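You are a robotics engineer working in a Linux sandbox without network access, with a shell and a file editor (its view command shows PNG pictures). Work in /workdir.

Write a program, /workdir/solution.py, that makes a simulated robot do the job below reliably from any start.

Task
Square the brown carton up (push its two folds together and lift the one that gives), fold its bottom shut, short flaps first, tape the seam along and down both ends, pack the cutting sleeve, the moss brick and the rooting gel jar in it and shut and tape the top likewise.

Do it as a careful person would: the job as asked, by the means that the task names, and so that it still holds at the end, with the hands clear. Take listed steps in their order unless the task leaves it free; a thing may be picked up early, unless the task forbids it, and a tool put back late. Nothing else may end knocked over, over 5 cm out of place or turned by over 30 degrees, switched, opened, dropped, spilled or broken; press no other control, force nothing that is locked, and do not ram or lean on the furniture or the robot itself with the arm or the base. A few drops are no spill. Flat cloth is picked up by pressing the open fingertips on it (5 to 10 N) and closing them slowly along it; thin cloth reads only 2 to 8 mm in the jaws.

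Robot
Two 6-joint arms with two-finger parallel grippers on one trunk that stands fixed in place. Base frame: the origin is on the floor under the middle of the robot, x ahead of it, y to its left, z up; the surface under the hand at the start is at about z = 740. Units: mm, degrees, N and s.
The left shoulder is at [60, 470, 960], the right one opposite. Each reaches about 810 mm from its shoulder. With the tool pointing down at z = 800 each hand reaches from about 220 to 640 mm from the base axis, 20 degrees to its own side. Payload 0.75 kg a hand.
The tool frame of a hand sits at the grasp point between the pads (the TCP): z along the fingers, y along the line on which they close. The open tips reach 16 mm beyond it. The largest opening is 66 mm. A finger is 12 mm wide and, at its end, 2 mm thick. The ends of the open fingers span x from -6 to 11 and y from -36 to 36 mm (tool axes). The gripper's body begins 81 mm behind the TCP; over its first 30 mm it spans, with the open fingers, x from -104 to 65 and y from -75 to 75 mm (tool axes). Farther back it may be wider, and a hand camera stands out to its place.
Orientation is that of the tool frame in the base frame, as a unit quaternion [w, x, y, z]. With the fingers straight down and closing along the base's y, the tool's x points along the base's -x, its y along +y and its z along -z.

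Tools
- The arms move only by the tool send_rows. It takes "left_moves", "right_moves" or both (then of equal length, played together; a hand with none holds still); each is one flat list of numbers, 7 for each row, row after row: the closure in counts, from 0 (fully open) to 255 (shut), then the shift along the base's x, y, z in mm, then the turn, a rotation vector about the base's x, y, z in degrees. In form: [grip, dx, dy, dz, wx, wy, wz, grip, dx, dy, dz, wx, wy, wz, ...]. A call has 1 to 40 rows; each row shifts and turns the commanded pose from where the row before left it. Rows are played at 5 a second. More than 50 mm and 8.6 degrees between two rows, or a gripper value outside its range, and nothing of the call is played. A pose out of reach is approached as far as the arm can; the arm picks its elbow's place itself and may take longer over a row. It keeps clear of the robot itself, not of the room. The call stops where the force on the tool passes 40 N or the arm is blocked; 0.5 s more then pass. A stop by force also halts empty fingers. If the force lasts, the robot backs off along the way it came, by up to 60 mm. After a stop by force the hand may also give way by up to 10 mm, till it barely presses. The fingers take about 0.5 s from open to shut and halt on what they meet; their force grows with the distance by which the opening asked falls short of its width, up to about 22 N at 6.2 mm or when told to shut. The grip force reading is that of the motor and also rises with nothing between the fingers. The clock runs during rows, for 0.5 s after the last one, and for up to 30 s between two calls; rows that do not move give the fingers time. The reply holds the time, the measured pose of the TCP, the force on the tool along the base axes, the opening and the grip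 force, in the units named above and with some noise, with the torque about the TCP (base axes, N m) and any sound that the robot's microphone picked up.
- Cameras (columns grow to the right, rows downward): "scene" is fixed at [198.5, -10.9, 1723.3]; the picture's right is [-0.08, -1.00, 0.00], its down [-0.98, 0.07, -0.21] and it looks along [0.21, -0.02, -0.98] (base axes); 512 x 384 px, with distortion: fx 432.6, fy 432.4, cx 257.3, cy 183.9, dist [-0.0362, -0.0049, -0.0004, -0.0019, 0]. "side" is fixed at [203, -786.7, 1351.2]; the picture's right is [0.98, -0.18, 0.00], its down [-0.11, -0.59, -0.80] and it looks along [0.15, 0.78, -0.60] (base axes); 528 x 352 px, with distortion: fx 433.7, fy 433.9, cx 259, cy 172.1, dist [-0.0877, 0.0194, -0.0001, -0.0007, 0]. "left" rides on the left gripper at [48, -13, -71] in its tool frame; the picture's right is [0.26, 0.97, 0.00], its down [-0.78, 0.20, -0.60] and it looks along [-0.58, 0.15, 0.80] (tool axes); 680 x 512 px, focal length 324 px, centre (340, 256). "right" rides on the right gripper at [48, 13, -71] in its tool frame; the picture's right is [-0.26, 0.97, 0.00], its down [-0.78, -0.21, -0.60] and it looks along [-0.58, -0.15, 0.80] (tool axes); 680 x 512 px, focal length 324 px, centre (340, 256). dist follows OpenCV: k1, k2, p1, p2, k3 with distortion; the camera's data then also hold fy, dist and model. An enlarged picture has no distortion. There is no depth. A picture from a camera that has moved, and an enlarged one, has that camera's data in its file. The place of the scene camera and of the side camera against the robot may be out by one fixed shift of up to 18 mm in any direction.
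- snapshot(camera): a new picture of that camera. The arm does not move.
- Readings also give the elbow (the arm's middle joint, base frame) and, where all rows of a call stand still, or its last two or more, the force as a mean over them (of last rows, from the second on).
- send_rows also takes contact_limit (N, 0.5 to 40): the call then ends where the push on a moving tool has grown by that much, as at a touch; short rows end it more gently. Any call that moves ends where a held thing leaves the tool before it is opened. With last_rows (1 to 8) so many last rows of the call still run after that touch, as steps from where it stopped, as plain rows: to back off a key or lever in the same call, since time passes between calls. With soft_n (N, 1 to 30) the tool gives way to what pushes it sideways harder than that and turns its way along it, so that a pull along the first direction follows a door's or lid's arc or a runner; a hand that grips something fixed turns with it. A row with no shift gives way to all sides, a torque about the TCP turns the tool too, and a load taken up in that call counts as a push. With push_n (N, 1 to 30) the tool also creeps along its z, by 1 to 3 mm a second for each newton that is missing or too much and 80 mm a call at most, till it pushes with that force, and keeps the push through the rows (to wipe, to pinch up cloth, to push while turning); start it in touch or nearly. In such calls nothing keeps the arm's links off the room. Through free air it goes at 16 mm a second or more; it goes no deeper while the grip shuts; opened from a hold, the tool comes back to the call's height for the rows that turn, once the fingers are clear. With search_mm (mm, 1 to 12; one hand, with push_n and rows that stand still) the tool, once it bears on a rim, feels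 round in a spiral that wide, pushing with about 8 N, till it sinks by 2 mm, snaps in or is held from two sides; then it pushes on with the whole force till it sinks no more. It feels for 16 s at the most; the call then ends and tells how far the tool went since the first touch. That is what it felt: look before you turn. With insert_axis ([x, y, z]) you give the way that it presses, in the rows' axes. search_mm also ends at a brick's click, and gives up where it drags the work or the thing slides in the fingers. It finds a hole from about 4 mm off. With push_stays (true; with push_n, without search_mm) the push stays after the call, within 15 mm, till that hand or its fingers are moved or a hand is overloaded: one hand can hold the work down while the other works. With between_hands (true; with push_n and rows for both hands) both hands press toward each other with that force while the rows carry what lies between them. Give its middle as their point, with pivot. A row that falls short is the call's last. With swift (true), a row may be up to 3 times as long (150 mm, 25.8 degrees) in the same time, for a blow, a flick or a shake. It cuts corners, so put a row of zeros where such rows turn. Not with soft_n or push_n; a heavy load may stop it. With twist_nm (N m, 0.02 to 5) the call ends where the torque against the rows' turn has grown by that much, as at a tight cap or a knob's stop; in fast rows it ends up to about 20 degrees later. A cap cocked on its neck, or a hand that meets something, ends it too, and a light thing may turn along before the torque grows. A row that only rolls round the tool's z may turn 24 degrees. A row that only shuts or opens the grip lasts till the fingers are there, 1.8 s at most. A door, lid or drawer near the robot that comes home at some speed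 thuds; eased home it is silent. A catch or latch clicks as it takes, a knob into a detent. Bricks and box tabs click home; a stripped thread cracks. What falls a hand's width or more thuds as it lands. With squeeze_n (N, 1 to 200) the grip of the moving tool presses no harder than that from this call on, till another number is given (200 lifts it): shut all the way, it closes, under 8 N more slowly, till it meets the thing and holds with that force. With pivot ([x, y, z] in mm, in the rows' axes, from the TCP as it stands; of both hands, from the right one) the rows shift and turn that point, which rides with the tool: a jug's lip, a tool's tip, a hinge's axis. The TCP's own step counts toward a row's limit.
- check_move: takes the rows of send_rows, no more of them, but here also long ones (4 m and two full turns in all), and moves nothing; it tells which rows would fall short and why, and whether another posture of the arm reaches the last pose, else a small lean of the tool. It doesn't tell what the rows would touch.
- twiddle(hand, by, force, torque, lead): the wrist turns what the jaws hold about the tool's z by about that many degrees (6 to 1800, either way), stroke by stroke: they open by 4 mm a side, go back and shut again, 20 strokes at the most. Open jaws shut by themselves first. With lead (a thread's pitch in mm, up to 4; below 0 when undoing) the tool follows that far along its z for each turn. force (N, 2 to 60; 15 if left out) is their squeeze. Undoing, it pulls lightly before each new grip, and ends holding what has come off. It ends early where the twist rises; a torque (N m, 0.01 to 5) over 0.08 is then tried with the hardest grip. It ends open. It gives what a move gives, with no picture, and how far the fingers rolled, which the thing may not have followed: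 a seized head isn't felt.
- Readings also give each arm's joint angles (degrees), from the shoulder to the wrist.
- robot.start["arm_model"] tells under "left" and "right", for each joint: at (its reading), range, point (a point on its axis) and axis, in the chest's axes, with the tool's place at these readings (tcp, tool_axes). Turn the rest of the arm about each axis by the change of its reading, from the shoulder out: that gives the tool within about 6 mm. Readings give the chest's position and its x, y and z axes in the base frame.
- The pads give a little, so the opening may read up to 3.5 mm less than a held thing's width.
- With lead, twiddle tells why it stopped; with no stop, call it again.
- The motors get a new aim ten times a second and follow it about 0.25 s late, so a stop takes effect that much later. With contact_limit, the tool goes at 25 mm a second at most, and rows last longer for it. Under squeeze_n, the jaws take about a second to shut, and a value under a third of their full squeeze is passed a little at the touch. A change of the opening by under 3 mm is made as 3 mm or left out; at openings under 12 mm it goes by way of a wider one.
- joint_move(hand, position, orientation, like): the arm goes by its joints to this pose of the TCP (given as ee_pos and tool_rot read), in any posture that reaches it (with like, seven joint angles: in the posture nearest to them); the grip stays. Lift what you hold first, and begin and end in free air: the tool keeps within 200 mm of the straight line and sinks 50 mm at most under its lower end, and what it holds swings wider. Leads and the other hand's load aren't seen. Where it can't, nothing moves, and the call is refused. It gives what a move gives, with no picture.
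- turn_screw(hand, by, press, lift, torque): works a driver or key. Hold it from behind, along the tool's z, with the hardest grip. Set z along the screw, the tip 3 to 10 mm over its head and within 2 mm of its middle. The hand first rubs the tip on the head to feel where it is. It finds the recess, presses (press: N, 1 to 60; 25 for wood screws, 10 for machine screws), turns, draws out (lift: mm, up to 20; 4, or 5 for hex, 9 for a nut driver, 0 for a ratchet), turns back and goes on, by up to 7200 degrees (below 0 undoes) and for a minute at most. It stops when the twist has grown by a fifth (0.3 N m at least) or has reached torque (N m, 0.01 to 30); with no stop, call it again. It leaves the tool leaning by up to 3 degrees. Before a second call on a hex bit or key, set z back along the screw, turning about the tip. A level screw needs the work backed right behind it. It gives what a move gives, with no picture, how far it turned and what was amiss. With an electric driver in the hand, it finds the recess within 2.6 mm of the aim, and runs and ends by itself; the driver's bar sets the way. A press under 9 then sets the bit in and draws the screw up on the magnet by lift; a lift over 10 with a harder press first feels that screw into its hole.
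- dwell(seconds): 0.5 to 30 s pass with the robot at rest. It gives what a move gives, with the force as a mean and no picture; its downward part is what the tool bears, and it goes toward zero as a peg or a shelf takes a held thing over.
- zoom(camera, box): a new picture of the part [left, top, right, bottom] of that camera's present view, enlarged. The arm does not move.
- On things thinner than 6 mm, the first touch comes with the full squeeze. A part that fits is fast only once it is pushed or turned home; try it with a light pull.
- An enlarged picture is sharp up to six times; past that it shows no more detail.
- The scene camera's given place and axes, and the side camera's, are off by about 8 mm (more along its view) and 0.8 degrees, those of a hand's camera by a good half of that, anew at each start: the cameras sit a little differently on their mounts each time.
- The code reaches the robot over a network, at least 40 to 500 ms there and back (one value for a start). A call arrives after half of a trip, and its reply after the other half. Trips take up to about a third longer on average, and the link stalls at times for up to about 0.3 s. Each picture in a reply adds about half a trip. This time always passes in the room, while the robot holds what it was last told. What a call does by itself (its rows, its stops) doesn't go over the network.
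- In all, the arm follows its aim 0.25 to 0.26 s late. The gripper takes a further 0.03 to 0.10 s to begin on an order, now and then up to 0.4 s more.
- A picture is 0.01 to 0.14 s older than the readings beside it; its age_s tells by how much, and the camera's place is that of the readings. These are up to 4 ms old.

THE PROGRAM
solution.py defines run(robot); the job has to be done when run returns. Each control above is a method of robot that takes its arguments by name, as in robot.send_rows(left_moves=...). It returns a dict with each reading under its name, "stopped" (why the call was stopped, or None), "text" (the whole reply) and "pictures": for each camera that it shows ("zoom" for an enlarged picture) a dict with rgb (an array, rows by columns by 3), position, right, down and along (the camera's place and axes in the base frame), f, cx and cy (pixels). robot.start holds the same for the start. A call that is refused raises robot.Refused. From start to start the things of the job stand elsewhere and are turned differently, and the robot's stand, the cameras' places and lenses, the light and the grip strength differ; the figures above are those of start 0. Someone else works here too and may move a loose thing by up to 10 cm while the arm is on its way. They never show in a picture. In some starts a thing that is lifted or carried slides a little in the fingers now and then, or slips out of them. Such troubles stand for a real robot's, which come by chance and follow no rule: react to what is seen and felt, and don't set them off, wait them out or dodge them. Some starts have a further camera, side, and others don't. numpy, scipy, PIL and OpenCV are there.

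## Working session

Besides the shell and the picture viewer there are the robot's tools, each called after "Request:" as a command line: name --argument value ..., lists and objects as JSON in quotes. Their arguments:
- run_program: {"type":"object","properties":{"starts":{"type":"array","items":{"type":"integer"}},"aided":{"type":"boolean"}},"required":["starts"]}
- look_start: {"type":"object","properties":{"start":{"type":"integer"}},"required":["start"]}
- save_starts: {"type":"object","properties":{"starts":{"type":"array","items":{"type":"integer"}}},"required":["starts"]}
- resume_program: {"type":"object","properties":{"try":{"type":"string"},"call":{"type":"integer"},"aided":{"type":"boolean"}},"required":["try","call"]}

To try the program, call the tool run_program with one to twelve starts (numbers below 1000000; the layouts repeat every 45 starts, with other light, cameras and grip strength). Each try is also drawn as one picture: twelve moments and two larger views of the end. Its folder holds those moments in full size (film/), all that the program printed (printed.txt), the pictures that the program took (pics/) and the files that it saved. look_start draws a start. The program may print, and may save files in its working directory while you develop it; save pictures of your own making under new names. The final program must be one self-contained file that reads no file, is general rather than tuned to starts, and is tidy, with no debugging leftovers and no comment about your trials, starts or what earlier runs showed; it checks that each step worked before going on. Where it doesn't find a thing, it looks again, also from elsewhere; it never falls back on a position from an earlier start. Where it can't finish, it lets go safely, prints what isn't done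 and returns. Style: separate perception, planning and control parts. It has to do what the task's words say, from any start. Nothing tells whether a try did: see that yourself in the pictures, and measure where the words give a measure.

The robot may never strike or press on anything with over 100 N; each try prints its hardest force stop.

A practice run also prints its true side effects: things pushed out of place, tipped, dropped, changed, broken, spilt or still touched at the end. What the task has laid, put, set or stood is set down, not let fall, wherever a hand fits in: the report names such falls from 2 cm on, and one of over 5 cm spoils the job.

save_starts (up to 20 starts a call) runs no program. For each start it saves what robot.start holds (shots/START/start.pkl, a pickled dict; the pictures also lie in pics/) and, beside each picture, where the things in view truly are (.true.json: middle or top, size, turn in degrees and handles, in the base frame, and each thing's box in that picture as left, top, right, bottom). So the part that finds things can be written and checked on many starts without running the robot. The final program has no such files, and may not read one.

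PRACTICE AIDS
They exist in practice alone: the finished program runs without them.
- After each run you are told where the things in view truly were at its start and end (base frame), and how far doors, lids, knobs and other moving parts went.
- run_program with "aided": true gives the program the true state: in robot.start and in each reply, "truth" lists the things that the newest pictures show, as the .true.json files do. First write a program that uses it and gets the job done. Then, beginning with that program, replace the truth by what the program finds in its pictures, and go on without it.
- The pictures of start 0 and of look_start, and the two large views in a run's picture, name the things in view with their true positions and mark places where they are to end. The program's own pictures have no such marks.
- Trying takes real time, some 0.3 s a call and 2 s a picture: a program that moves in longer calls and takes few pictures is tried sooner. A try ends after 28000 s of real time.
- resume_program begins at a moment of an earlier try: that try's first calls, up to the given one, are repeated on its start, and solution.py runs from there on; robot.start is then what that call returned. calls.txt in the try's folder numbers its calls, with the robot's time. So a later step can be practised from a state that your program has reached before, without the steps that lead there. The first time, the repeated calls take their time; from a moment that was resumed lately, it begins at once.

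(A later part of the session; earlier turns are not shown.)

```bash
cd /workdir; cat prog/55_plans.py
```

```text
# ======================================================================================
# Planning: where to work, and the waypoints of each operation
# ======================================================================================

PACKING_OFFSET = vec(0, 45, 0)


def plan_site(near):
    """Where the carton is to stand: between the hands, and well on the table."""
    site = vec(370, -15, TABLE)
    return site + vec(np.clip(100 - near.room(site), 0, 35), 0, 0)


def plan_taping_site(site, foot):
    """As far from the table's edge as the leaflet and the reach allow, since the gun might fall."""
    return site + vec(max(0, min(foot.room(site) - 175, 385 - site[0])), -38, 0)


def footprint(good):
    return good.boxes().corners()[0]


def in_the_way(good, site):
    return footprint(good)[:, 1].min() < site[1] + 200


class Grip(namedtuple("Grip", "tilt depth offset lean", defaults=(0, 0))):
    """A hold on a good, with the tips `depth` under its top and `offset` from its middle.

    The tool tilts along the good's length and, where the reach calls for it, leans across it.
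    """

    def on(self, good, lift=0.0):
        point = good.top + heading(good.yaw) * self.offset + up(lift - self.depth)
        return fingertip(point, Rz(good.yaw) @ Rx(self.lean) @ aim(0, self.tilt), grip_for(good.size[1] + 18))

    def hover(self, good):
        """From here the hand's camera shows the whole good."""
        way = self._replace(offset=min(self.offset, 35 - good.size[0] / 2)).on(good)
        return way.shifted(-way.R[:, 2] * 110)

    def descent(self, good):
        return [self.hover(good), self.on(good, self.depth + 12), self.on(good)]


def grips_on(good):
    """The plainest grips first; the later ones reach farther."""
    end = good.size[0] / 2 - 20
    return [Grip(tilt, 20, -min(offset, end), lean) for offset, lean in ((0, 0), (20, 0), (20, 10), (30, 18), (48, 18), (48, 27))
            for tilt in (15, 25, 35, 45)]


def guises(good):
    """The same good, given with each yaw that its shape allows."""
    yaws = range(-180, 91, 30) if good.round else [wrap(good.yaw + turn + 50) - 50 for turn in (0, 180)]
    return [good._replace(yaw=yaw) for yaw in yaws]


def laid_at(spot, good):
    """How a good ends up at a spot; a round one need not be turned."""
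    return good._replace(place=spot.place, yaw=good.yaw if good.round else spot.yaw)


def swing(grip, good, goal, lift):
    """The waypoints that carry a good over to lie above its goal."""
    return [grip.on(good._replace(place=good.place + share * (goal.place - good.place),
                                  yaw=good.yaw + share * (goal.yaw - good.yaw)), lift)._replace(grip=SHUT)
            for share in np.linspace(0, 1, 6)]


def plan_carry(grip, good, goal, carton):
    """Low over the table, or else over the carton."""
    line = np.linspace(good.place, goal.place, 12) + up(60)
    gaps = carton.boxes().distance(line)
    return swing(grip, good, goal, 45 if carton.lying or gaps.min() > min(110, gaps[0] - 5, gaps[-1] - 5) else 200)


def plan_pick(arm, room, good, grips, onward):
    """The grip with the most room and the least strain, the good's guise for it, and what is in its way.

    `onward(grip, good)` gives the waypoints that have to be reachable afterwards.
    """
    clearance, options = room.gauge(arm, good.size[1] + 18, ignore=[good.name]), []
    for (rank, grip), guise in itertools.product(enumerate(grips), guises(good)):
        way = grip.descent(guise) + onward(grip, guise)
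        if reachable({arm.hand: arm}, {arm.hand: way}):
            postures = np.array([arm.joints(point.p, point.R) for point in (*way[:3], way[-1])])
            tightness = 8 * np.maximum(0, 8 - clearance(postures[2:]).min(1)).sum() + 2 * max(map(strain, postures))
            options.append((5 * rank + 0.1 * abs(guise.yaw + 50) + tightness, grip, guise))
    if not options:
        raise Unreachable(f"the {good.name} lies out of reach")
    _, grip, guise = min(options, key=lambda option: option[0])
    return grip, guise, room.obstacle(arm, grip.descent(guise), [good.name, "table"])


def plan_parking(good, others, site, bounds):
    """A free place for a good, out of the way, with room for the fingers at its sides and at the others'."""

    def with_fingers(good):
        return good._replace(size=vec(*good.size) + (0, 0 if good.round else 40, 0))

    def outline(good):
        grid = np.array([(x, y, 0) for x in np.linspace(-1, 1, 7) for y in np.linspace(-1, 1, 5)])
        return good.place + up(10) + grid * good.size / 2 @ Rz(good.yaw).T

    solid, spacious = (sum((each.boxes() for each in goods), Boxes()) for goods in (others, map(with_fingers, others)))
    options, wanted = [], 560 - 105 * list(Good.SIZES).index(good.name)
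    for x, y, yaw in itertools.product(range(240, 600, 5), range(200, 330, 10), (0, -90)):
        spot = good._replace(place=vec(x, y, TABLE), yaw=yaw)
        if not in_the_way(spot, site) and min(bound.room(outline(spot)).min() for bound in bounds) > 10:
            gap = min(solid.distance(outline(with_fingers(spot))).min(), spacious.distance(outline(spot)).min())
            options.append((abs(x - wanted) + 4 * abs(y - site[1] - 270) - yaw + 30 * max(0, 14 - gap), gap, spot))
    _, gap, spot = min(options, key=lambda option: option[0], default=(0, 0, None))
    if gap < 6:
        raise GiveUp(f"there is no place to put the {good.name} aside")
    return spot


class Stowage(namedtuple("Stowage", "across floor yaw grip twist")):
    """A good's place in the upright carton, and how it gets there.

    All lie in the middle, clear of the short flaps' sweep. A good passes the flaps' edges turned by
    `twist`, and the hand stands straighter while its camera passes them.
    """

    def goal(self, good, carton):
        place = carton.at(0, -self.across, 0) * (1, 1, 0) + up(TABLE + Carton.CARD + 1 + self.floor)
        return good._replace(place=place, yaw=carton.yaw - 90 + self.yaw)

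    def ways(self, good, carton):
        """From the pick over the flaps, and from there down."""
        goal = self.goal(good, carton)
        entry = goal._replace(place=goal.place - heading(carton.yaw - 90) * self.across / 3 - up(self.floor), yaw=goal.yaw + self.twist)
        steep = self.grip._replace(tilt=self.grip.tilt - 7)
        over = [self.grip.on(good, 50), *swing(self.grip, good._replace(place=good.place + up(4)), entry, 195)]
        down = [self.grip.on(entry, 148), steep.on(goal, 112 - self.floor), steep.on(goal, 68 - self.floor),
                self.grip.on(goal, 30 - self.floor / 2), self.grip.on(goal, -1)]
        return [[way._replace(grip=SHUT) for way in part] for part in (over, down)]


STOWAGE = {"cutting sleeve": Stowage(0, 0, 0, Grip(26, 12, 34), -50),
           "moss brick": Stowage(27, 38, 0, Grip(21, 15, 8), 0),
           "rooting gel jar": Stowage(-44, 38, -172, Grip(17, 15, 0), 20)}


def plan_slide(arms, carton, goal):
    """Press on the flat carton and slide it to lie like `goal`; also gives how it ends.

    It takes both hands, and some sliding to and fro, to turn it. Where the left one does not reach, the right one only brings it nearer.
    """

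    def ways(end, pins):
        stages = [Carton(True, carton.state + share * (end.state - carton.state)) for share in np.linspace(0, 1, 5)]
        if abs(end.yaw - carton.yaw) > 4:
            stages += [end.changed(y=end.place[1] + 35), end]

        def pin(hand, flat, height=None):
            point = (flat.place + heading(flat.yaw) * pins[hand]) * (1, 1, 0) + up(TABLE + 10)
            return fingertip(point + up(height or -13 * arms[hand].give(point)), inward(hand, 0, 40))

        return {hand: [pin(hand, carton, 45), *(pin(hand, flat) for flat in stages), pin(hand, end, 45)] for hand in pins}, end

    both = ways(goal, {"left": -80, "right": 100})
    return both if reachable(arms, both[0]) else ways(goal.changed(yaw=carton.yaw), {"right": -10})


class Erection:
    """Squaring the flat carton: the left hand stops the left fold, the right one pushes and lifts the other.

    A fold only gives if it is pushed on its crease, so the right fingertip aims for that, or `raised` mm higher.
    """

    def __init__(self, carton, raised):
        carton = carton.changed(z=TABLE + Carton.CARD)
        self.yaw, self.axes = carton.yaw + 90, Rz(carton.yaw + 90)
        self.stop, self.hinge = carton.folds()[:2]
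        self.crease = self.fold(carton.shear if carton.shear > 3.5 else 2) + up(raised)

    def fold(self, angle):
        """Where the right fold is when the walls have opened by `angle`."""
        return self.hinge + self.axes @ vec(0, -cosd(angle), sind(angle)) * Carton.SHORT

    @staticmethod
    def tip(right_pose):
        p, R = right_pose
        return p + R @ vec(0, -JAW / 2, TIP)

    def closed_in(self, left_lag, right_pose):
        """By how much the hands have brought the two folds together."""
        span = self.tip(right_pose) - self.stop - left_lag * (1, 1, 0)
        return Carton.LONG + Carton.SHORT - norm((span @ self.axes)[1:])

    def left(self, out, height, tilt=25):
        R = aim(self.yaw + 90, -tilt)
        return fingertip(self.stop + self.axes @ vec(0, out + 7, height - Carton.CARD), R, OPEN)

    def right(self, point, tilt=25):
        return fingertip(point, inward("right", self.yaw, tilt), OPEN, -1)

    def near_fold(self, out, height):
        return self.right(self.crease + self.axes @ vec(0, -out, height))

    def pushing(self, angle, push):
        fold = self.fold(angle)
        return self.right(fold + unit(self.stop - fold) * push + self.axes @ vec(0, -4, 2))

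    def bearing(self, angle, height):
        """Both right fingertips on the upper corner."""
        return self.right(self.fold(angle) + self.axes @ vec(0, 2, height), 0)

    def ways(self):
        return {"left": [self.left(10, 60), self.left(3, -10), self.left(3, -6, 38)],
                "right": [self.near_fold(12, 52), self.pushing(45, 20), self.pushing(90, 18), self.bearing(133, -8)]}


def wall_pinch(carton, back=0.0):
    """The right hand's grip on the long wall numbered 2, through its upper flap.

    On its way there, `back` mm short of it, the hand comes from higher up, clear of the robot's own body.
    """
    middle = carton.centre + carton.R @ (carton.slant / 2 + vec(35, Carton.CARD / 2 + 0.22 * back, Carton.RIM + 6 + back))
    return Way(middle, carton.R @ Rx(-0.25 * back) @ frame([0, 0, -1], [1, 0, 0]))


def plan_stand_up(carton, goal):
    """The ways to the grip, with the carton through the air, and away from it."""
    start, end = wall_pinch(carton), wall_pinch(goal.changed(shear=carton.shear))
    corners = (carton.boxes().corners().reshape(-1, 3) - start.p) @ start.R
    turn, carry = rotation_vector(end.R @ start.R.T), []
    for share in np.linspace(0, 1, 11):
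        p, R = start.p + share * (end.p - start.p), rotation(share * turn) @ start.R
        carry.append(Way(p + up(max(0, TABLE + 25 - (p + corners @ R.T)[:, 2].min())), R))
    ready = wall_pinch(carton, 100)._replace(grip=OPEN)
    return [ready, start], carry + [end.shifted(-up(2))], [end.shifted(up(45)), end.shifted(up(100) - vec(10, 40, 0))]


def plan_spread(carton):
    """Each hand straddles a long flap and bends it outward, out of the short flaps' way."""
    carton = carton.facing(90)
    axes = {"left": Ry(-30) @ aim(-90, 25), "right": aim(90, 20)}
    return {hand: [fingertip(carton.at(0, -side * out, Carton.RIM + height), Rz(carton.yaw - 90) @ axes[hand], OPEN, -1)
                   for out, height in ((56, 100), (56, 55), (96, 52), (58, 55), (58, 100))] for hand, side in SIDE.items()}


def plan_short_flaps(carton, wanted):
    """Both hands straddle the end walls, and their inner fingers push the short flaps in: the ways in and out.

    The flaps spring back by half, so one that rests short of the angle `wanted` is pinched right against its wall.
    """
    carton = carton.facing(90)
    axes = Rz(carton.yaw + carton.shear - 180)
    inward, outward = {}, {}
    for hand, side in SIDE.items():
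        crease = carton.at(side * Carton.LONG / 2, 0, Carton.LOW_RIM)

        def tip(inside, height, grip=OPEN):
            return fingertip(crease + axes @ vec(20, -side * inside, height), axes @ aim(0, 15), grip, -side)

        angle = carton.upper[2 - side]
        gap = 10 if angle < 45 else 5 if angle < wanted else 17
        arc = [(-25, 115), (-25, 55), (0, 55), (25, 48), (42, 22), (42, 0), (40, -15), (35, -35)]
        inward[hand] = [*(tip(*place) for place in arc), tip(gap, -38, grip_for(gap + 4))]
        outward[hand] = [tip(*place) for place in ((35, -35), (42, 0), (42, 60), (10, 120))]
    return inward, outward


def plan_folding_order(carton):
    """Both short flaps at once, so that the pushes balance; else the hand at the one more bent first, to hold the carton."""
    left, right = carton.facing(90).upper[1::2]
    return [HANDS] if abs(left - right) < 15 else [(hand,) for hand in HANDS[::1 if left > right else -1]]


def plan_long_flaps(carton):
    """Each hand sets one finger on a long wall and tips the flap over with the other: the ways in and out."""
    carton = carton.facing(0)

    def ways(*places):
        return {hand: [fingertip(carton.at(0, side * (Carton.SHORT / 2 + Carton.CARD + out), Carton.RIM + height),
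                                 inward(hand, carton.yaw, tilt), OPEN, side) for tilt, out, height in places]
                for hand, side in SIDE.items()}

    return (ways((85, 45, -15), (85, 0, -15), (75, -4, -15), (65, -5, -15), (55, -5, -17), (45, -4, -22),
                 (40, -3, -35), (40, 0, -50), (40, 3, -62)),
            ways((40, 8, -20), (40, 30, 30), (40, 50, 70)))


SQUEEZE, LIFT = 8.0, 22.0


def clamping(tips, stages):
    """Both hands clamp the carton between their shut tips, take it through `stages`, and let go.

    `tips(hand, stage, out)` is the waypoint with the tips `out` off their wall.
    """
    first, last = stages[0], stages[-1]
    return {hand: [tips(hand, first, 35), tips(hand, first, 3), *(tips(hand, stage, -SQUEEZE) for stage in stages),
                   tips(hand, last, 3), tips(hand, last, 40)] for hand in HANDS}


def plan_turn(carton, place, yaw):
    """One stroke that takes the standing carton to `place` and turns it toward `yaw`; also gives how it ends.

    The wrists follow half of the turn; the one that comes near the robot leans back, to stay bent.
    """
    strokes = []
    for quarter, width in ((0, Carton.SHORT), (90, Carton.LONG))[carton.lying:]:
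        start = wrap(carton.yaw - quarter, 180)
        turn = np.clip(start + np.clip(yaw - carton.yaw, -54, 54), -45, 45) - start
        strokes.append((abs(start) > 54, round(abs(yaw - carton.yaw - turn)), abs(start), start, turn, width))
    *_, start, turn, width = min(strokes)
    goal = carton.changed(x=place[0], y=place[1], yaw=carton.yaw + turn)

    def tips(hand, stage, out):
        share, lift = stage
        angle, middle = start + share * turn, carton.centre + share * (goal.centre - carton.centre)
        point = middle + heading(angle + 90) * SIDE[hand] * (width / 2 + Carton.CARD + out) + up(10 + lift)
        lean = 0.42 * max(0, SIDE[hand] * start, SIDE[hand] * (start + turn))
        return fingertip(point, Rz(angle / 2) @ Ry(lean) @ inward(hand, 0, 40))

    return clamping(tips, [(0, 0), *((share, LIFT) for share in np.linspace(0, 1, 9)), (1, 0)]), goal


def plan_roll(carton, goal, turn):
    """One stroke that clamps the end walls and rolls the carton by a quarter `turn` about its length, onto `goal`."""
    start, end = carton.centre, goal.centre
    yaw = wrap(carton.yaw - 90, 180)
    held = -20 * carton.R[:, 2] @ Rz(yaw)
    corners = (carton.boxes().corners().reshape(-1, 3) - start) @ Rz(yaw)

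    def tips(hand, stage, out):
        share, lift = stage
        axes = Rz(yaw * (1 - share))
        middle = start + share * (end - start)
        middle[2] = TABLE + lift - (corners @ Ry(turn * share).T)[:, 2].min()
        point = middle + axes @ (Ry(turn * share) @ held + vec(0, SIDE[hand] * (Carton.LONG / 2 + Carton.CARD + out), 0))
        return fingertip(point, axes @ Ry(turn * (share - 0.5)) @ inward(hand, 0, 49))

    return clamping(tips, [(0, 0), *((share, LIFT) for share in np.linspace(0, 1, 13)), (1, 0)])


GUN_TILT = 38.5
HANGING = Gun(vec(2.5, -1.5, 15), Ry(10.3) @ frame([-1, 0, 0], [0, 0, 1]))


def plan_gun_lift(gun, tilt=GUN_TILT, spin=0, drag=0, ahead=0):
    """From over the handle down to it, and up again in an arc on which the gun pivots until it hangs.

    The tool grips `ahead` of the usual place, is rolled by `spin` and ends tilted by `tilt`.
    The gun's head is drawn back over the table by `drag`.
    """
    yaw, pitch, _ = gun.angles
    handle, foot = gun.at(vec(ahead, 0, 0)) - up(3), gun.at(vec(225, 0, 0)) - up(Gun.HALF_WIDTH)

    def holding(share, lift=0.0):
        grip = foot + rotation(heading(yaw + 90) * share * max(0, 70 - pitch)) @ (handle - foot)
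        R = aim(yaw, share * tilt) @ Rz(spin)
        return Way(grip + up(lift) - heading(yaw) * drag * share ** 2 - R[:, 2] * 14, R)

    return [holding(0, 110), holding(0, 35), *map(holding, np.linspace(0, 1, 8)), holding(1, 45)]


def plan_gun_tipping(place, roll, ahead):
    """Like a lift, for a gun that is gripped by its broad sides and so cannot pivot: the tool leans over with it."""

    def holding(lean, lift=4.0, back=0.0):
        R = aim(90, lean) @ Rz(-roll)
        return Way(place + up(lift + Gun.HALF_WIDTH * sind(lean)) - R[:, 2] * (246 - ahead + back), R)

    return [holding(70, 70, 110), holding(75, 4, 110), *map(holding, (75, 60, 45, 30, 15, 0)), holding(0, 30)]


class Rescue(namedtuple("Rescue", "room lift carry lay at_home")):
    """The ways to lift a dropped gun, to carry it clear and to lay it on its plate."""


def plan_gun_rescue(arm, clearance, gun, home):
    """The plainest rescue that leaves the hand room, or else the roomiest."""
    yaw, _, roll = gun.angles
    roll = 90 * (round(roll / 90) % 4)
    grips = {0: [(0, GUN_TILT), (0, 18), (0, 0)], 180: [(180, 18), (180, 0)]}.get(roll, [(0, 0), (180, 0)])
    options = []
    for ahead, drag, (spin, tilt), turn in itertools.product((0, 30), (0, 100, 200), grips, (0, 360, -360)):
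        lift = plan_gun_lift(gun, tilt, spin, drag, ahead)
        if roll % 180:
            lay, end = plan_gun_tipping(vec(410, -300, TABLE), roll + spin, ahead), (90 + roll + spin, 0)
        else:
            end = home.angles[0], 56 - tilt if roll else tilt
            lay = plan_gun_lift(home, end[1], ahead=ahead)
        first = np.r_[lift[-1].p + up(25), end[0] + wrap(yaw + spin - end[0]) + turn, -tilt if spin else tilt]
        first[1] = min(first[1], -350)
        carry = [Way(stage[:3], aim(*stage[3:])) for stage in np.linspace(first, np.r_[lay[-1].p + up(25), end], 9)]
        if reachable({arm.hand: arm}, {arm.hand: lift + carry + lay[::-1]}):
            room = clearance(np.array([arm.joints(way.p, way.R) for way in lift])).min()
            options.append(Rescue(room, lift, carry, lay, not roll % 180))
            if room > 10:
                break
    if not options:
        raise Unreachable("the tape gun lies out of reach")
    return max(options, key=lambda rescue: rescue.room)


def plan_giving_way(point, site, bounds):
    """The place for the standing carton, near the site, that is farthest from `point`."""
    places = [site + (x, y, 0) for x in (0, 35, 70) for y in (-60, 0, 45) if not x or bounds[2].room(site + (x, y, 0)) > 100]
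    return max(places, key=lambda place: Carton.standing(*place[:2], 90).boxes().distance(point))


def plan_hold_down(carton):
    """The left fingers press the long flaps shut near the left end: the ways down and up."""
    carton = carton.facing(90)

    def tips(height, opening):
        return fingertip(carton.at(85, 0, Carton.RIM + height), aim(carton.yaw + 180, 45), grip_for(opening))

    return ([tips(95, JAW), tips(40, JAW), tips(25, 58), tips(10, 50), tips(-5, 43), tips(-15, 43)],
            [tips(10, 43), tips(95, JAW)])


class Taping:
    """The right hand's ways for half a strip: from past the seam's middle to its right end, and down.

    Places are those of the roller's axle, along the seam and over the creases; `lean` is the handle's.
    """

    def __init__(self, carton, held, firmer=0.0):
        self.carton, self.held = carton.facing(90), held
        self.top, self.wall = 3 - firmer, -115 + firmer

    def roller(self, along, height, lean):
        axes = Rz(self.carton.yaw) @ Ry(-lean) @ frame([0, -1, 0], [0, 0, -1])
        R = axes @ self.held.R.T
        return Way(self.carton.at(along, 0, Carton.RIM + height) - R @ self.held.at(Gun.ROLLER), R, SHUT)

    def ways(self, *places):
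        return [self.roller(*place) for place in places]

    def arrive(self):
        return self.ways((-200, 45, 22), (-100, 50, 22), (12, 35, 22))

    def along(self):
        return self.ways((12, self.top, 22), (-122, self.top, 22), (-135, 10, 30), (-138, 0, 60), (-138, -15, 96))

    def down(self):
        """Up to the corner first; the carton gives way to the roller, so each stretch presses farther."""
        return self.ways((self.wall, -15, 96), (self.wall + 1, 6, 96), (-138, 6, 96), (-138, -12, 96),
                         (self.wall + 3, -12, 96), (self.wall + 5.5, -29, 92), (self.wall + 8, -45, 88))

    def tear(self):
        return self.ways((-140, -45, 88), (-170, -25, 88), (-230, -10, 80))

    def leave(self):
        """Low over the table, until the gun hangs again."""
        low = TABLE - self.carton.centre[2] - Carton.RIM
        return self.ways((-260, low + 85, 55), (-290, low + 60, 22))
```

```bash
cd /workdir; cat prog/70_job.py
```

```text
# ======================================================================================
# The job
# ======================================================================================

class Scene:
    """What is known about the things on the table, and the looks that keep it up to date."""

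    def __init__(self, rig):
        self.rig = rig
        self.carton = self.gun = self.bounds = self.site = None
        self.goods = {}
        self.random = np.random.default_rng(1)

    @property
    def taping_site(self):
        return plan_taping_site(self.site, self.bounds[2])

    def note(self, thing):
        """Take a thing to be where it was last seen or put."""
        if isinstance(thing, Good):
            self.goods[thing.name], name = thing, thing.name
        else:
            name = type(thing).__name__.lower()
            setattr(self, name, thing)
        self.rig.room.things[name] = thing.boxes()
        return thing

    def calibrate(self):
        """Find the flat carton, and both arms' errors against it."""
        rig, views = self.rig, []
        rig.rest()
        for hand in HANDS:
            views.append(rig.look(hand, vec(420, SIDE[hand] * 60 - 120, TABLE), SIDE[hand] * 110, 75, 480))
            rig.rest(hand)
        carton = search_carton(views, Carton.flat(420, -150, -90), 200, (-40, -20, 0, 20, 40))
        for hand, arm in rig.arms.items():
            for q in plan_calibration(arm, rig.gauge(hand), carton.centre, rig.q(hand), self.random):
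                rig.travel(hand, q)
                views.append(rig.view(hand))
            rig.rest(hand)
        for view in views:
            view.white = rig.white(view.arm.hand)
        carton, shares = calibrate(views, carton)
        carton, share = locate_carton(self.carton_views(carton), [carton])
        if min(share + 0.1, *(np.median(shares[[view.arm is arm for view in views]]) for arm in rig.arms.values())) < 0.6:
            raise Setback("the pictures of the flat carton do not agree")
        self.note(carton)

    def sweep(self, turn=0):
        """Views of all the table's left part."""
        looks = ((360, 60, 100, 65), (520, 60, 140, 65), (520, 220, 180, 70), (360, 220, 60, 75), (440, 130, 190, 55), (400, 380, 180, 80))
        return [self.rig.look("left", vec(x, y, TABLE), azimuth + turn, elevation, 430) for x, y, azimuth, elevation in looks]

    def survey(self):
        """Find the goods, the borders of the free table top, and the gun."""
        self.rig.rest("right")
        views = []
        for turn in (0, 25, -25):
            views += self.sweep(turn)
            goods = [find_good(name, size, views, vec(440, 130, TABLE), 240) for name, size in Good.SIZES.items()]
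            bounds = find_bounds(views)
            if min(score for _, score in goods) > 0.4 and min(score for score, _ in bounds[1:]) > 0.25:
                break
        else:
            raise Setback("the goods are not all to be seen")
        self.bounds = [bound for _, bound in bounds]
        for good, _ in goods:
            self.note(good)
        self.rig.rest()
        self.seek_gun()
        self.rig.room.furnish(*self.bounds)
        self.site = plan_site(self.bounds[0])

    def gun_view(self, *viewpoint):
        view = self.rig.look("right", *viewpoint) if viewpoint else self.rig.view("right")
        view.hide(self.carton.boxes().corners())
        return view

    def seek_gun(self):
        """Search the table's right part for the gun, and look again at what is found."""
        views = []
        for x, y, *sides in ((430, -570, (180, 80), (120, 65)), (430, -300, (200, 70), (-90, 65)),
                             (450, -700, (150, 65), (90, 70)), (520, -60, (-110, 65), (-140, 70))):
            views += [self.gun_view(vec(x, y, TABLE), *side, 460) for side in sides]
            gun, score = find_gun(views)
            if score > 0.3:
                views += [self.gun_view(gun.at(Gun.MIDDLE), *side, 400) for side in ((180, 60), (-100, 55), (-30, 85))]
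                gun, score = find_gun(views, gun)
                if score > 0.45:
                    return self.note(gun)
        raise Setback("the tape gun is not to be seen")

    def confirm(self, good):
        """The good as the left hand sees it from where it is, if it lies about as expected."""
        seen, score = find_good(good.name, good.size, [self.rig.view("left")], good.place, 60)
        turn = 0 if good.round else wrap(seen.yaw - good.yaw, 180)
        if score > 0.3 and norm(seen.place - good.place) < 8 and abs(turn) < 8:
            return self.note(seen._replace(yaw=good.yaw + turn))
        return None

    def seek_good(self, name):
        """Search the table for a good, from where it was last seen outward; it may have tipped over."""
        good, (length, width, height) = self.goods[name], Good.SIZES[name]
        views = [self.rig.look("left", good.top, azimuth, 70, 400) for azimuth in (100, 170)]
        for middle, turn in ((good.place, None), *((vec(440, 130, TABLE), turn) for turn in (0, 25, -25))):
            views += [] if turn is None else self.sweep(turn)
            upright, tipped = (find_good(name, size, views, middle, 260, self.carton.boxes())
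                               for size in ((length, width, height), (length, height, width)))
            found, score = tipped if tipped[1] > 1.2 * upright[1] else upright
            if score > 0.4:
                return self.note(found)
        raise Setback(f"the {name} is not to be seen")

    def carton_views(self, carton, azimuth=125, elevation=55, distance=420):
        return [self.rig.look(hand, carton.centre, SIDE[hand] * azimuth, elevation, distance) for hand in HANDS]

    def observe(self, *guesses):
        """Look at the carton from both sides; the guesses are how it may have changed, the likeliest first."""
        guesses = [*guesses, self.carton]
        carton = self.note(guesses[0])
        for viewpoint in ((125, 55, 420), (110, 62, 480), (140, 50, 400)):
            carton, share = locate_carton(self.carton_views(carton, *viewpoint), guesses)
            if share > 0.48:
                return self.note(carton)
        raise GiveUp("the carton is not to be seen as it should be")

    def bare_half(self, hand):
        """Whether tape is missing on the seam's half at this hand's side."""
        carton, side = self.carton.facing(90), SIDE[hand]
        target = carton.at(side * 85, 0, 35)
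        return all(bare_length(self.rig.look(hand, target, side * azimuth, elevation, 300), carton, side) > 3
                   for azimuth, elevation in ((105, 40), (125, 32)))

    def on_table(self, name):
        return name in self.rig.room.things

    def goods_in_the_way(self):
        """The goods that lie where the carton is to be worked on; any that was lost is sought first."""
        for name in self.goods:
            if not self.on_table(name):
                self.seek_good(name)
        return [name for name, good in self.goods.items() if in_the_way(good, self.site)]

    def shows_packed(self, name):
        return not self.on_table(name) and lies_in(
            name, [self.rig.look("left", self.carton.centre, azimuth, 78, 350) for azimuth in (100, 200)], self.carton)

    def held_gun(self, guess):
        """The gun's pose in the right hand, as the left one sees it from holding the flaps down."""
        view = self.rig.view("left", alone=True)
        view.hide_solid(block((-118, -85, -130), (120, 85, Carton.RIM + 4)).placed(self.carton.centre, self.carton.facing(90).R))
        held, score = find_held_gun(view, self.rig.pose("right"), guess)
        if score < 0.5 or norm(held.p - HANGING.p) > 35:
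            raise Setback("the tape gun is not to be seen in the hand")
        return held


class Job:
    """The steps of the job. Each is repeated until it is seen to have worked."""

    def __init__(self, robot):
        self.rig = Rig(robot)
        self.scene = Scene(self.rig)
        self.hopes, self.confirmed = [], False
        self.borne = self.gun_home = None
        self.gun_astray = False

    @property
    def carton(self):
        return self.scene.carton

    def attempt(self, what, act, done, tries=4):
        for number in range(tries + 1):
            try:
                if done():
                    return
                if number < tries:
                    act()
            except Setback as setback:
                print(f"Trying to {what}: {setback}.")
                self.recover()
        raise GiveUp(f"could not {what}")

    def let_go(self):
        """Put down what the hands bear, and draw them clear."""
        rig = self.rig
        for hand in HANDS:
            if hand in rig.laden and rig.opening(hand) < 15:
                rig.laden.remove(hand)
        if "left" in rig.laden:
            self.set_down(*self.borne)
        rig.back_off("left")
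        if "right" in rig.laden:
            self.return_gun()
        rig.back_off("right")

    def recover(self):
        """Get clear of whatever went wrong, and look at the carton anew."""
        for _ in range(3):
            try:
                self.let_go()
                if self.carton:
                    before = self.carton
                    self.confirmed = norm(self.observe().place - before.place) < 8
                return
            except Setback as setback:
                print(f"Getting clear: {setback}.")
        raise GiveUp("the hands do not come clear")

    def observe(self):
        hopes, self.hopes = self.hopes, []
        return self.scene.observe(*hopes)

    def approach(self, ways, *hopes):
        """Go to a plan's first waypoints, and make sure that the carton is still there; `hopes` is what may become of it."""
        self.rig.approach(ways)
        if not self.confirmed and has_moved([self.rig.view(hand) for hand in ways], self.carton):
            raise Setback("the carton is not where it was")
        self.hopes, self.confirmed = hopes, False

    def perform(self, ways, *hopes, **options):
        self.approach(ways, *hopes)
        self.rig.move({hand: way[1:] for hand, way in ways.items()}, **options)

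    # ---- finding things

    def get_ready(self):
        self.attempt("find the carton", self.scene.calibrate, lambda: self.carton)
        self.attempt("find the goods and the tape gun", self.scene.survey, lambda: self.scene.site is not None, 2)
        self.gun_home = self.scene.gun

    # ---- the goods

    def pick(self, grip, good):
        """Grip a good with the left hand, after a last look at it; gives the good as it was seen."""
        rig, scene = self.rig, self.scene
        rig.approach({"left": [grip.hover(good)]})
        seen = scene.confirm(good)
        del rig.room.things[good.name]
        if not seen:
            scene.seek_good(good.name)
            raise Setback(f"the {good.name} is not where it was")
        for way in grip.descent(seen)[1:]:
            rig.go("left", way, step=15)
            rig.settle("left")
        rig.set_grip("left", SHUT, hold=6, squeeze_n=8)
        if abs(rig.opening("left") - seen.size[1] + 1) > 5 + grip.lean / 3:
            raise Setback(f"the {good.name} is not between the fingers")
        rig.laden.add("left")
        self.borne = grip, seen
        return seen

    def release(self, good, room):
        self.rig.laden.discard("left")
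        self.rig.set_grip("left", grip_for(good.size[1] + room), squeeze_n=200)

    def set_down(self, grip, spot):
        """Take the good in the left hand over a spot on the table, no lower than it is, and leave it there."""
        rig = self.rig
        here = rig.goal("left")
        height = max(45, here.p[2] - grip.on(spot).p[2])
        if height > 60 or self.carton.boxes().distance(here.p) < 60:
            height = 200
        rig.go("left", Way(here.p * (1, 1, 0) + up(grip.on(spot, height).p[2])), grip.on(spot, height)._replace(grip=SHUT),
               grip.on(spot, 10)._replace(grip=SHUT))
        rig.settle("left")
        rig.shift("left", -up(11), step=5)
        self.release(spot, 18)
        self.scene.note(spot)
        rig.go("left", grip.on(spot, 40), grip.hover(spot))

    def put_aside(self, name, freed=False):
        """Park a good; the carton or a neighbour that is in the hand's way goes first."""
        rig, scene = self.rig, self.scene
        spot = plan_parking(scene.goods[name], [good for good in scene.goods.values() if good.name != name], scene.site, scene.bounds)

        def onward(grip, good):
            return plan_carry(grip, good, laid_at(spot, good), self.carton) + [grip.on(laid_at(spot, good))]

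        grip, good, obstacle = plan_pick(rig.arms["left"], rig.room, scene.goods[name], grips_on(scene.goods[name]), onward)
        if not freed and obstacle in scene.goods:
            self.put_aside(obstacle, True)
            return self.put_aside(name, True)
        if not freed and not self.carton.lying and (obstacle == "carton" or in_the_way(good, scene.site)):
            self.bring(90, plan_giving_way(good.place, scene.site, scene.bounds))
            return self.put_aside(name, True)
        good = self.pick(grip, good)
        spot = laid_at(spot, good)
        rig.go("left", *plan_carry(grip, good, spot, self.carton))
        self.set_down(grip, spot)
        if not scene.confirm(spot):
            scene.seek_good(name)

    def make_room(self):
        misplaced = self.scene.goods_in_the_way
        self.attempt("put the goods aside", lambda: self.put_aside(misplaced()[0]), lambda: not misplaced(), 10)

    def stow(self, name):
        """Set a good into the carton, on which the right hand keeps an eye; one that lies badly is parked anew."""
        rig, scene, stowage = self.rig, self.scene, STOWAGE[name]
        self.make_room()
        self.bring(90, scene.site + PACKING_OFFSET)
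        carton = self.carton.facing(90)
        try:
            grip, good, obstacle = plan_pick(rig.arms["left"], rig.room, scene.goods[name], [stowage.grip],
                                             lambda _, good: sum(stowage.ways(good, carton), []))
        except Unreachable:
            obstacle = True
        if obstacle:
            return self.put_aside(name)
        rig.look("right", carton.centre, -110, 50, 480)
        good = self.pick(grip, good)
        over, down = stowage.ways(good, carton)
        rig.go("left", *over, step=20)
        rig.settle("left")
        if not self.confirmed and has_moved([rig.view("right")], carton):
            raise Setback("the carton is not where it was")
        rig.go("left", *down, step=8, turn=4)
        self.release(good, 7)
        rig.go("left", *(way._replace(grip=None) for way in [*down[-2:0:-1], over[-1]]), step=15)
        self.confirmed = False
        self.observe()

    def pack(self):
        for name in STOWAGE:
            self.attempt(f"pack the {name}", lambda: self.stow(name), lambda: self.scene.shows_packed(name), 8)
            del self.scene.goods[name]

    # ---- squaring the carton up

    def slide_flat(self, goal):
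        self.rig.rest("left")
        self.perform(*plan_slide(self.rig.arms, self.carton, goal), step=12)
        self.observe()

    def open_up(self, raised):
        goal = Carton.flat(425, self.scene.site[1] - 97, -92)
        self.attempt("slide the flat carton within reach", lambda: self.slide_flat(goal),
                     lambda: norm(self.carton.place - goal.place) < 25 and abs(self.carton.yaw - goal.yaw) < 8, 7)
        rig, plan = self.rig, Erection(self.carton, raised)
        self.approach(plan.ways(), self.carton.changed(shear=82), self.carton.changed(shear=40))
        rig.move({"left": [plan.left(10, 15)], "right": [plan.near_fold(12, 12)]})
        rig.settle(*HANDS)
        rig.go("left", plan.left(7, -5), plan.left(3, -5), plan.left(3, -10), step=5)
        height = 0
        for _ in range(5):
            rig.go("right", plan.near_fold(18, height), plan.near_fold(5, height), step=4)
            error = plan.tip(rig.pose("right"))[2] - plan.crease[2]
            if abs(error) < 0.6:
                break
            height -= error
        rig.go("right", plan.near_fold(-12, height), step=3)
        rig.go("right", plan.near_fold(-14, 30), plan.pushing(15, 22), step=5, hold=2)
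        for push in (24, 30):
            rig.go("right", plan.pushing(30, push), step=5, hold=2)
            if plan.closed_in(rig.lag("left"), rig.pose("right")) > 8:
                break
        else:
            rig.go("right", plan.pushing(15, 18), plan.near_fold(-8, 2), plan.near_fold(15, 2), step=5)
            raise Setback("the carton does not give")
        for angle, less, tilt in ((40, 2, 25), (55, 4, 30), (70, 6, 38), (80, 6, 38), (90, 6, 38)):
            rig.move({"left": [plan.left(3, -8, tilt)], "right": [plan.pushing(angle, push - less)]}, step=8)
        rig.go("left", plan.left(8, 20, 38), plan.left(70, 110, 38))
        rig.rest("left")
        rig.go("right", *(plan.bearing(angle, -12) for angle in (92, 100, 110, 120, 130, 136)), step=8, turn=3, hold=50)
        rig.go("right", *(plan.bearing(angle, 0) for angle in (125, 110, 95, 80)), plan.bearing(78, 70), step=10)
        self.observe()

    def stand_up(self):
        rig = self.rig
        for y in range(-30, -140, -10):
            goal = Carton.standing(self.scene.site[0], y, -90)
            reach, carry, leave = plan_stand_up(self.carton, goal)
            if reachable(rig.arms, {"right": reach + carry + leave}):
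                break
        else:
            return self.turn(-90, vec(425, -110, TABLE))
        rig.rest("left")
        self.perform({"right": reach}, goal, step=15)
        rig.settle("right")
        rig.set_grip("right", SHUT, squeeze_n=200)
        rig.go("right", *carry[:-1], step=20)
        rig.settle("right")
        rig.go("right", carry[-1], step=6)
        rig.set_grip("right", OPEN)
        rig.go("right", *leave)
        self.observe()

    def square(self):
        raised = itertools.cycle((0.6, 1.8, -0.6))
        self.attempt("push the carton open", lambda: self.open_up(next(raised)), lambda: self.carton.shear > 60, 6)
        self.attempt("stand the carton up", self.stand_up, lambda: not self.carton.lying, 5)

    # ---- moving the carton

    def turn(self, yaw, place):
        self.perform(*plan_turn(self.carton, place, yaw), step=8, turn=3)
        self.observe()

    def bring(self, yaw, place=None, about=False):
        """Stroke by stroke, bring the standing carton to `place` and line it up with `yaw`, if told with its other end first."""
        place = self.scene.site if place is None else place
        self.scene.note(self.carton.facing(yaw - 180 * about))
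        self.attempt("turn the carton", lambda: self.turn(yaw, place),
                     lambda: abs(self.carton.yaw - yaw) < 6 and norm((self.carton.place - place)[:2]) < 18, 10)

    def roll(self):
        """A quarter turn on the way from standing with the shut end up to standing on it."""
        x, y, _ = self.scene.site
        near, far, upright = Carton.on_its_side(x, y, -90), Carton.on_its_side(x, y, 90), Carton.upright(x, y, 90)
        if not self.carton.lying:
            self.bring(90)
            self.perform(plan_roll(self.carton, near, -90), near, upright, far, step=8, turn=4)
        else:
            turn = 90 * np.sign(wrap(self.carton.yaw))
            ways = plan_roll(self.carton, upright, turn)
            if not reachable(self.rig.arms, ways):
                return self.turn(self.carton.yaw + wrap(turn - self.carton.yaw), self.scene.site + (self.carton.place - self.carton.centre))
            self.perform(ways, upright, step=8, turn=4)
        self.observe()

    def turn_over(self):
        self.attempt("turn the carton over", self.roll, lambda: not self.carton.lying and self.carton.lower.min() > 45, 7)

    # ---- the flaps

    def fold_short_flaps(self, wanted, lean):
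        """Long flaps that lean in by more than `lean` are bent out of the way first."""
        self.bring(90)
        if self.carton.upper[::2].max() > lean:
            self.perform(plan_spread(self.carton), self.carton.changed(upper=self.carton.upper - (6, 0, 6, 0)), step=6)
            self.observe()
        again = self.carton.upper[1::2].min() > 45
        inward, outward = plan_short_flaps(self.carton, wanted)
        self.approach(inward, self.carton.changed(shear=90, upper=(0, 90, 0, 90)))
        for hands in plan_folding_order(self.carton):
            self.rig.move({hand: inward[hand][1:] for hand in hands}, step=8, squeeze_n=200)
        self.rig.wait(8 if again else 3)
        self.rig.move(outward, step=12)
        self.observe()

    def fold_flaps(self, wanted):
        if self.carton.upper[::2].max() < 30:
            leans, enough = itertools.count(2, -1.5), itertools.chain([wanted] * 3, itertools.repeat(Carton.NEARLY_DOWN))
            self.attempt("fold the short flaps", lambda: self.fold_short_flaps(wanted, next(leans)),
                         lambda: self.carton.upper[1::2].min() > next(enough))
        self.bring(0)
        inward, outward = plan_long_flaps(self.carton)
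        self.perform(inward, self.carton.changed(upper=np.maximum(self.carton.upper, 52)), step=5, turn=3)
        self.rig.wait(25)
        self.rig.move(outward, step=10)
        self.observe()

    def shut(self):
        """Fold the short flaps down and crease the long ones; these are held shut for the taping."""
        wanted = itertools.count(Carton.DOWN, 3)
        self.attempt("fold the long flaps", lambda: self.fold_flaps(next(wanted)), lambda: self.carton.upper[::2].min() > Carton.CREASED)

    # ---- the tape

    def lift_gun(self, plan):
        """Take the gun up by its handle, after a last look at it; `plan(gun)` gives the way."""
        rig, scene = self.rig, self.scene
        for _ in range(3):
            way = plan(scene.gun)
            rig.approach({"right": [way[0]._replace(grip=OPEN), *way[1:]]})
            seen, score = fit_gun([scene.gun_view()], [scene.gun])
            if score > 0.4 and norm(seen.at(Gun.HANDLE) - scene.gun.at(Gun.HANDLE), axis=1).max() < 15:
                break
            scene.seek_gun()
        else:
            raise Setback("the tape gun does not stay where it is seen")
        if not self.gun_astray and norm(seen.p - self.gun_home.p) > 30:
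            self.gun_home = seen
        way = plan(scene.note(seen))
        for point in way[1:3]:
            rig.go("right", point, step=15)
            rig.settle("right")
        rig.set_grip("right", SHUT, hold=6, squeeze_n=8)
        if not 18 < rig.opening("right") < (34 if self.gun_astray else 26):
            raise Setback("the tape gun's handle is not between the fingers")
        rig.laden.add("right")
        self.gun_astray = True
        rig.go("right", *way[3:-1], step=15)
        rig.set_grip("right", SHUT, squeeze_n=200)
        rig.go("right", way[-1], step=15)

    def lay_gun(self, way, at_home=True):
        """Undo a lift."""
        rig = self.rig
        rig.go("right", way[-1].shifted(up(30)), step=20, turn=4)
        rig.go("right", *way[:1:-1], step=12)
        rig.laden.remove("right")
        rig.set_grip("right", OPEN)
        if at_home:
            self.scene.note(self.gun_home)
            self.gun_astray = False
        rig.go("right", way[1], way[0])

    def return_gun(self):
        rig = self.rig
        if self.carton.boxes().distance(HANGING.carried(*rig.pose("right")).at(Gun.ROLLER)) < 150:
            clear = Taping(self.carton, HANGING).roller(-250, 60, 22)
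            rig.shift("right", vec(0, -25, 25), step=10)
            rig.go("right", clear, turn=4)
        self.lay_gun(plan_gun_lift(self.gun_home))

    def rescue_gun(self):
        """Put a gun that has left the fingers back where it lay."""
        rig, scene = self.rig, self.scene

        def plan(gun):
            return plan_gun_rescue(rig.arms["right"], rig.gauge("right", OPEN, ["gun", "table"], alone=True), gun, self.gun_home)

        def act():
            rig.rest("left")
            if plan(scene.seek_gun()).room < -3:
                self.bring(90, plan_giving_way(scene.gun.p, scene.site, scene.bounds))
            self.lift_gun(lambda gun: plan(gun).lift)
            rescue = plan(scene.gun)
            rig.go("right", *rescue.carry, step=20, turn=5)
            self.lay_gun(rescue.lay, rescue.at_home)
            self.observe()

        self.attempt("put the tape gun back", act, lambda: not self.gun_astray, 5)

    def tape_half(self, firmer):
        """While the left hand holds the flaps shut, lay tape from the seam's middle to its right end and down."""
        rig, held = self.rig, HANGING
        press, release = plan_hold_down(self.carton)
        rig.rest("left")
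        self.lift_gun(plan_gun_lift)
        self.perform({"left": press}, self.carton.changed(upper=np.maximum(self.carton.upper, 90)), step=6)
        for stage in range(3):
            rig.go("right", Taping(self.carton, held).arrive()[stage], step=20, turn=4)
            rig.settle("right")
            held = self.scene.held_gun(held)
        plan = Taping(self.carton, held, firmer)
        rig.go("right", *plan.along(), *plan.down(), *plan.tear(), step=4, turn=2)
        rig.go("left", *release, step=12)
        rig.go("right", *plan.leave(), step=20, turn=4)
        self.return_gun()
        self.observe()

    def tape_right_half(self):
        firmer = itertools.cycle((0, 2, 3))

        def act():
            self.rescue_gun()
            self.bring(90, self.scene.taping_site)
            self.tape_half(next(firmer))

        self.attempt("tape the seam", act, lambda: self.carton.upper[::2].min() > 80 and not self.scene.bare_half("right"), 6)
        self.rescue_gun()

    def tape(self):
        self.bring(90, self.scene.taping_site)
        self.tape_right_half()
        self.bring(270, self.scene.taping_site, about=True)
        self.tape_right_half()

    STEPS = (("get_ready", "find the things"), ("make_room", "make room for the carton"), ("square", "square the carton up"),
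             ("shut", "fold the bottom shut"), ("tape", "tape the bottom"), ("turn_over", "turn the carton over"),
             ("pack", "pack the goods"), ("shut", "fold the top shut"), ("tape", "tape the top"))


def run(robot):
    job, left = Job(robot), list(Job.STEPS)
    try:
        while left:
            getattr(job, left[0][0])()
            del left[0]
        job.rig.rest()
    except (GiveUp, Setback, robot.Refused) as reason:
        print(f"Stopping: {reason}. Not done: {', '.join(what for _, what in left) or 'nothing'}.")
        for last in (job.let_go, job.rig.rest):
            with contextlib.suppress(Setback, robot.Refused):
                last()
```

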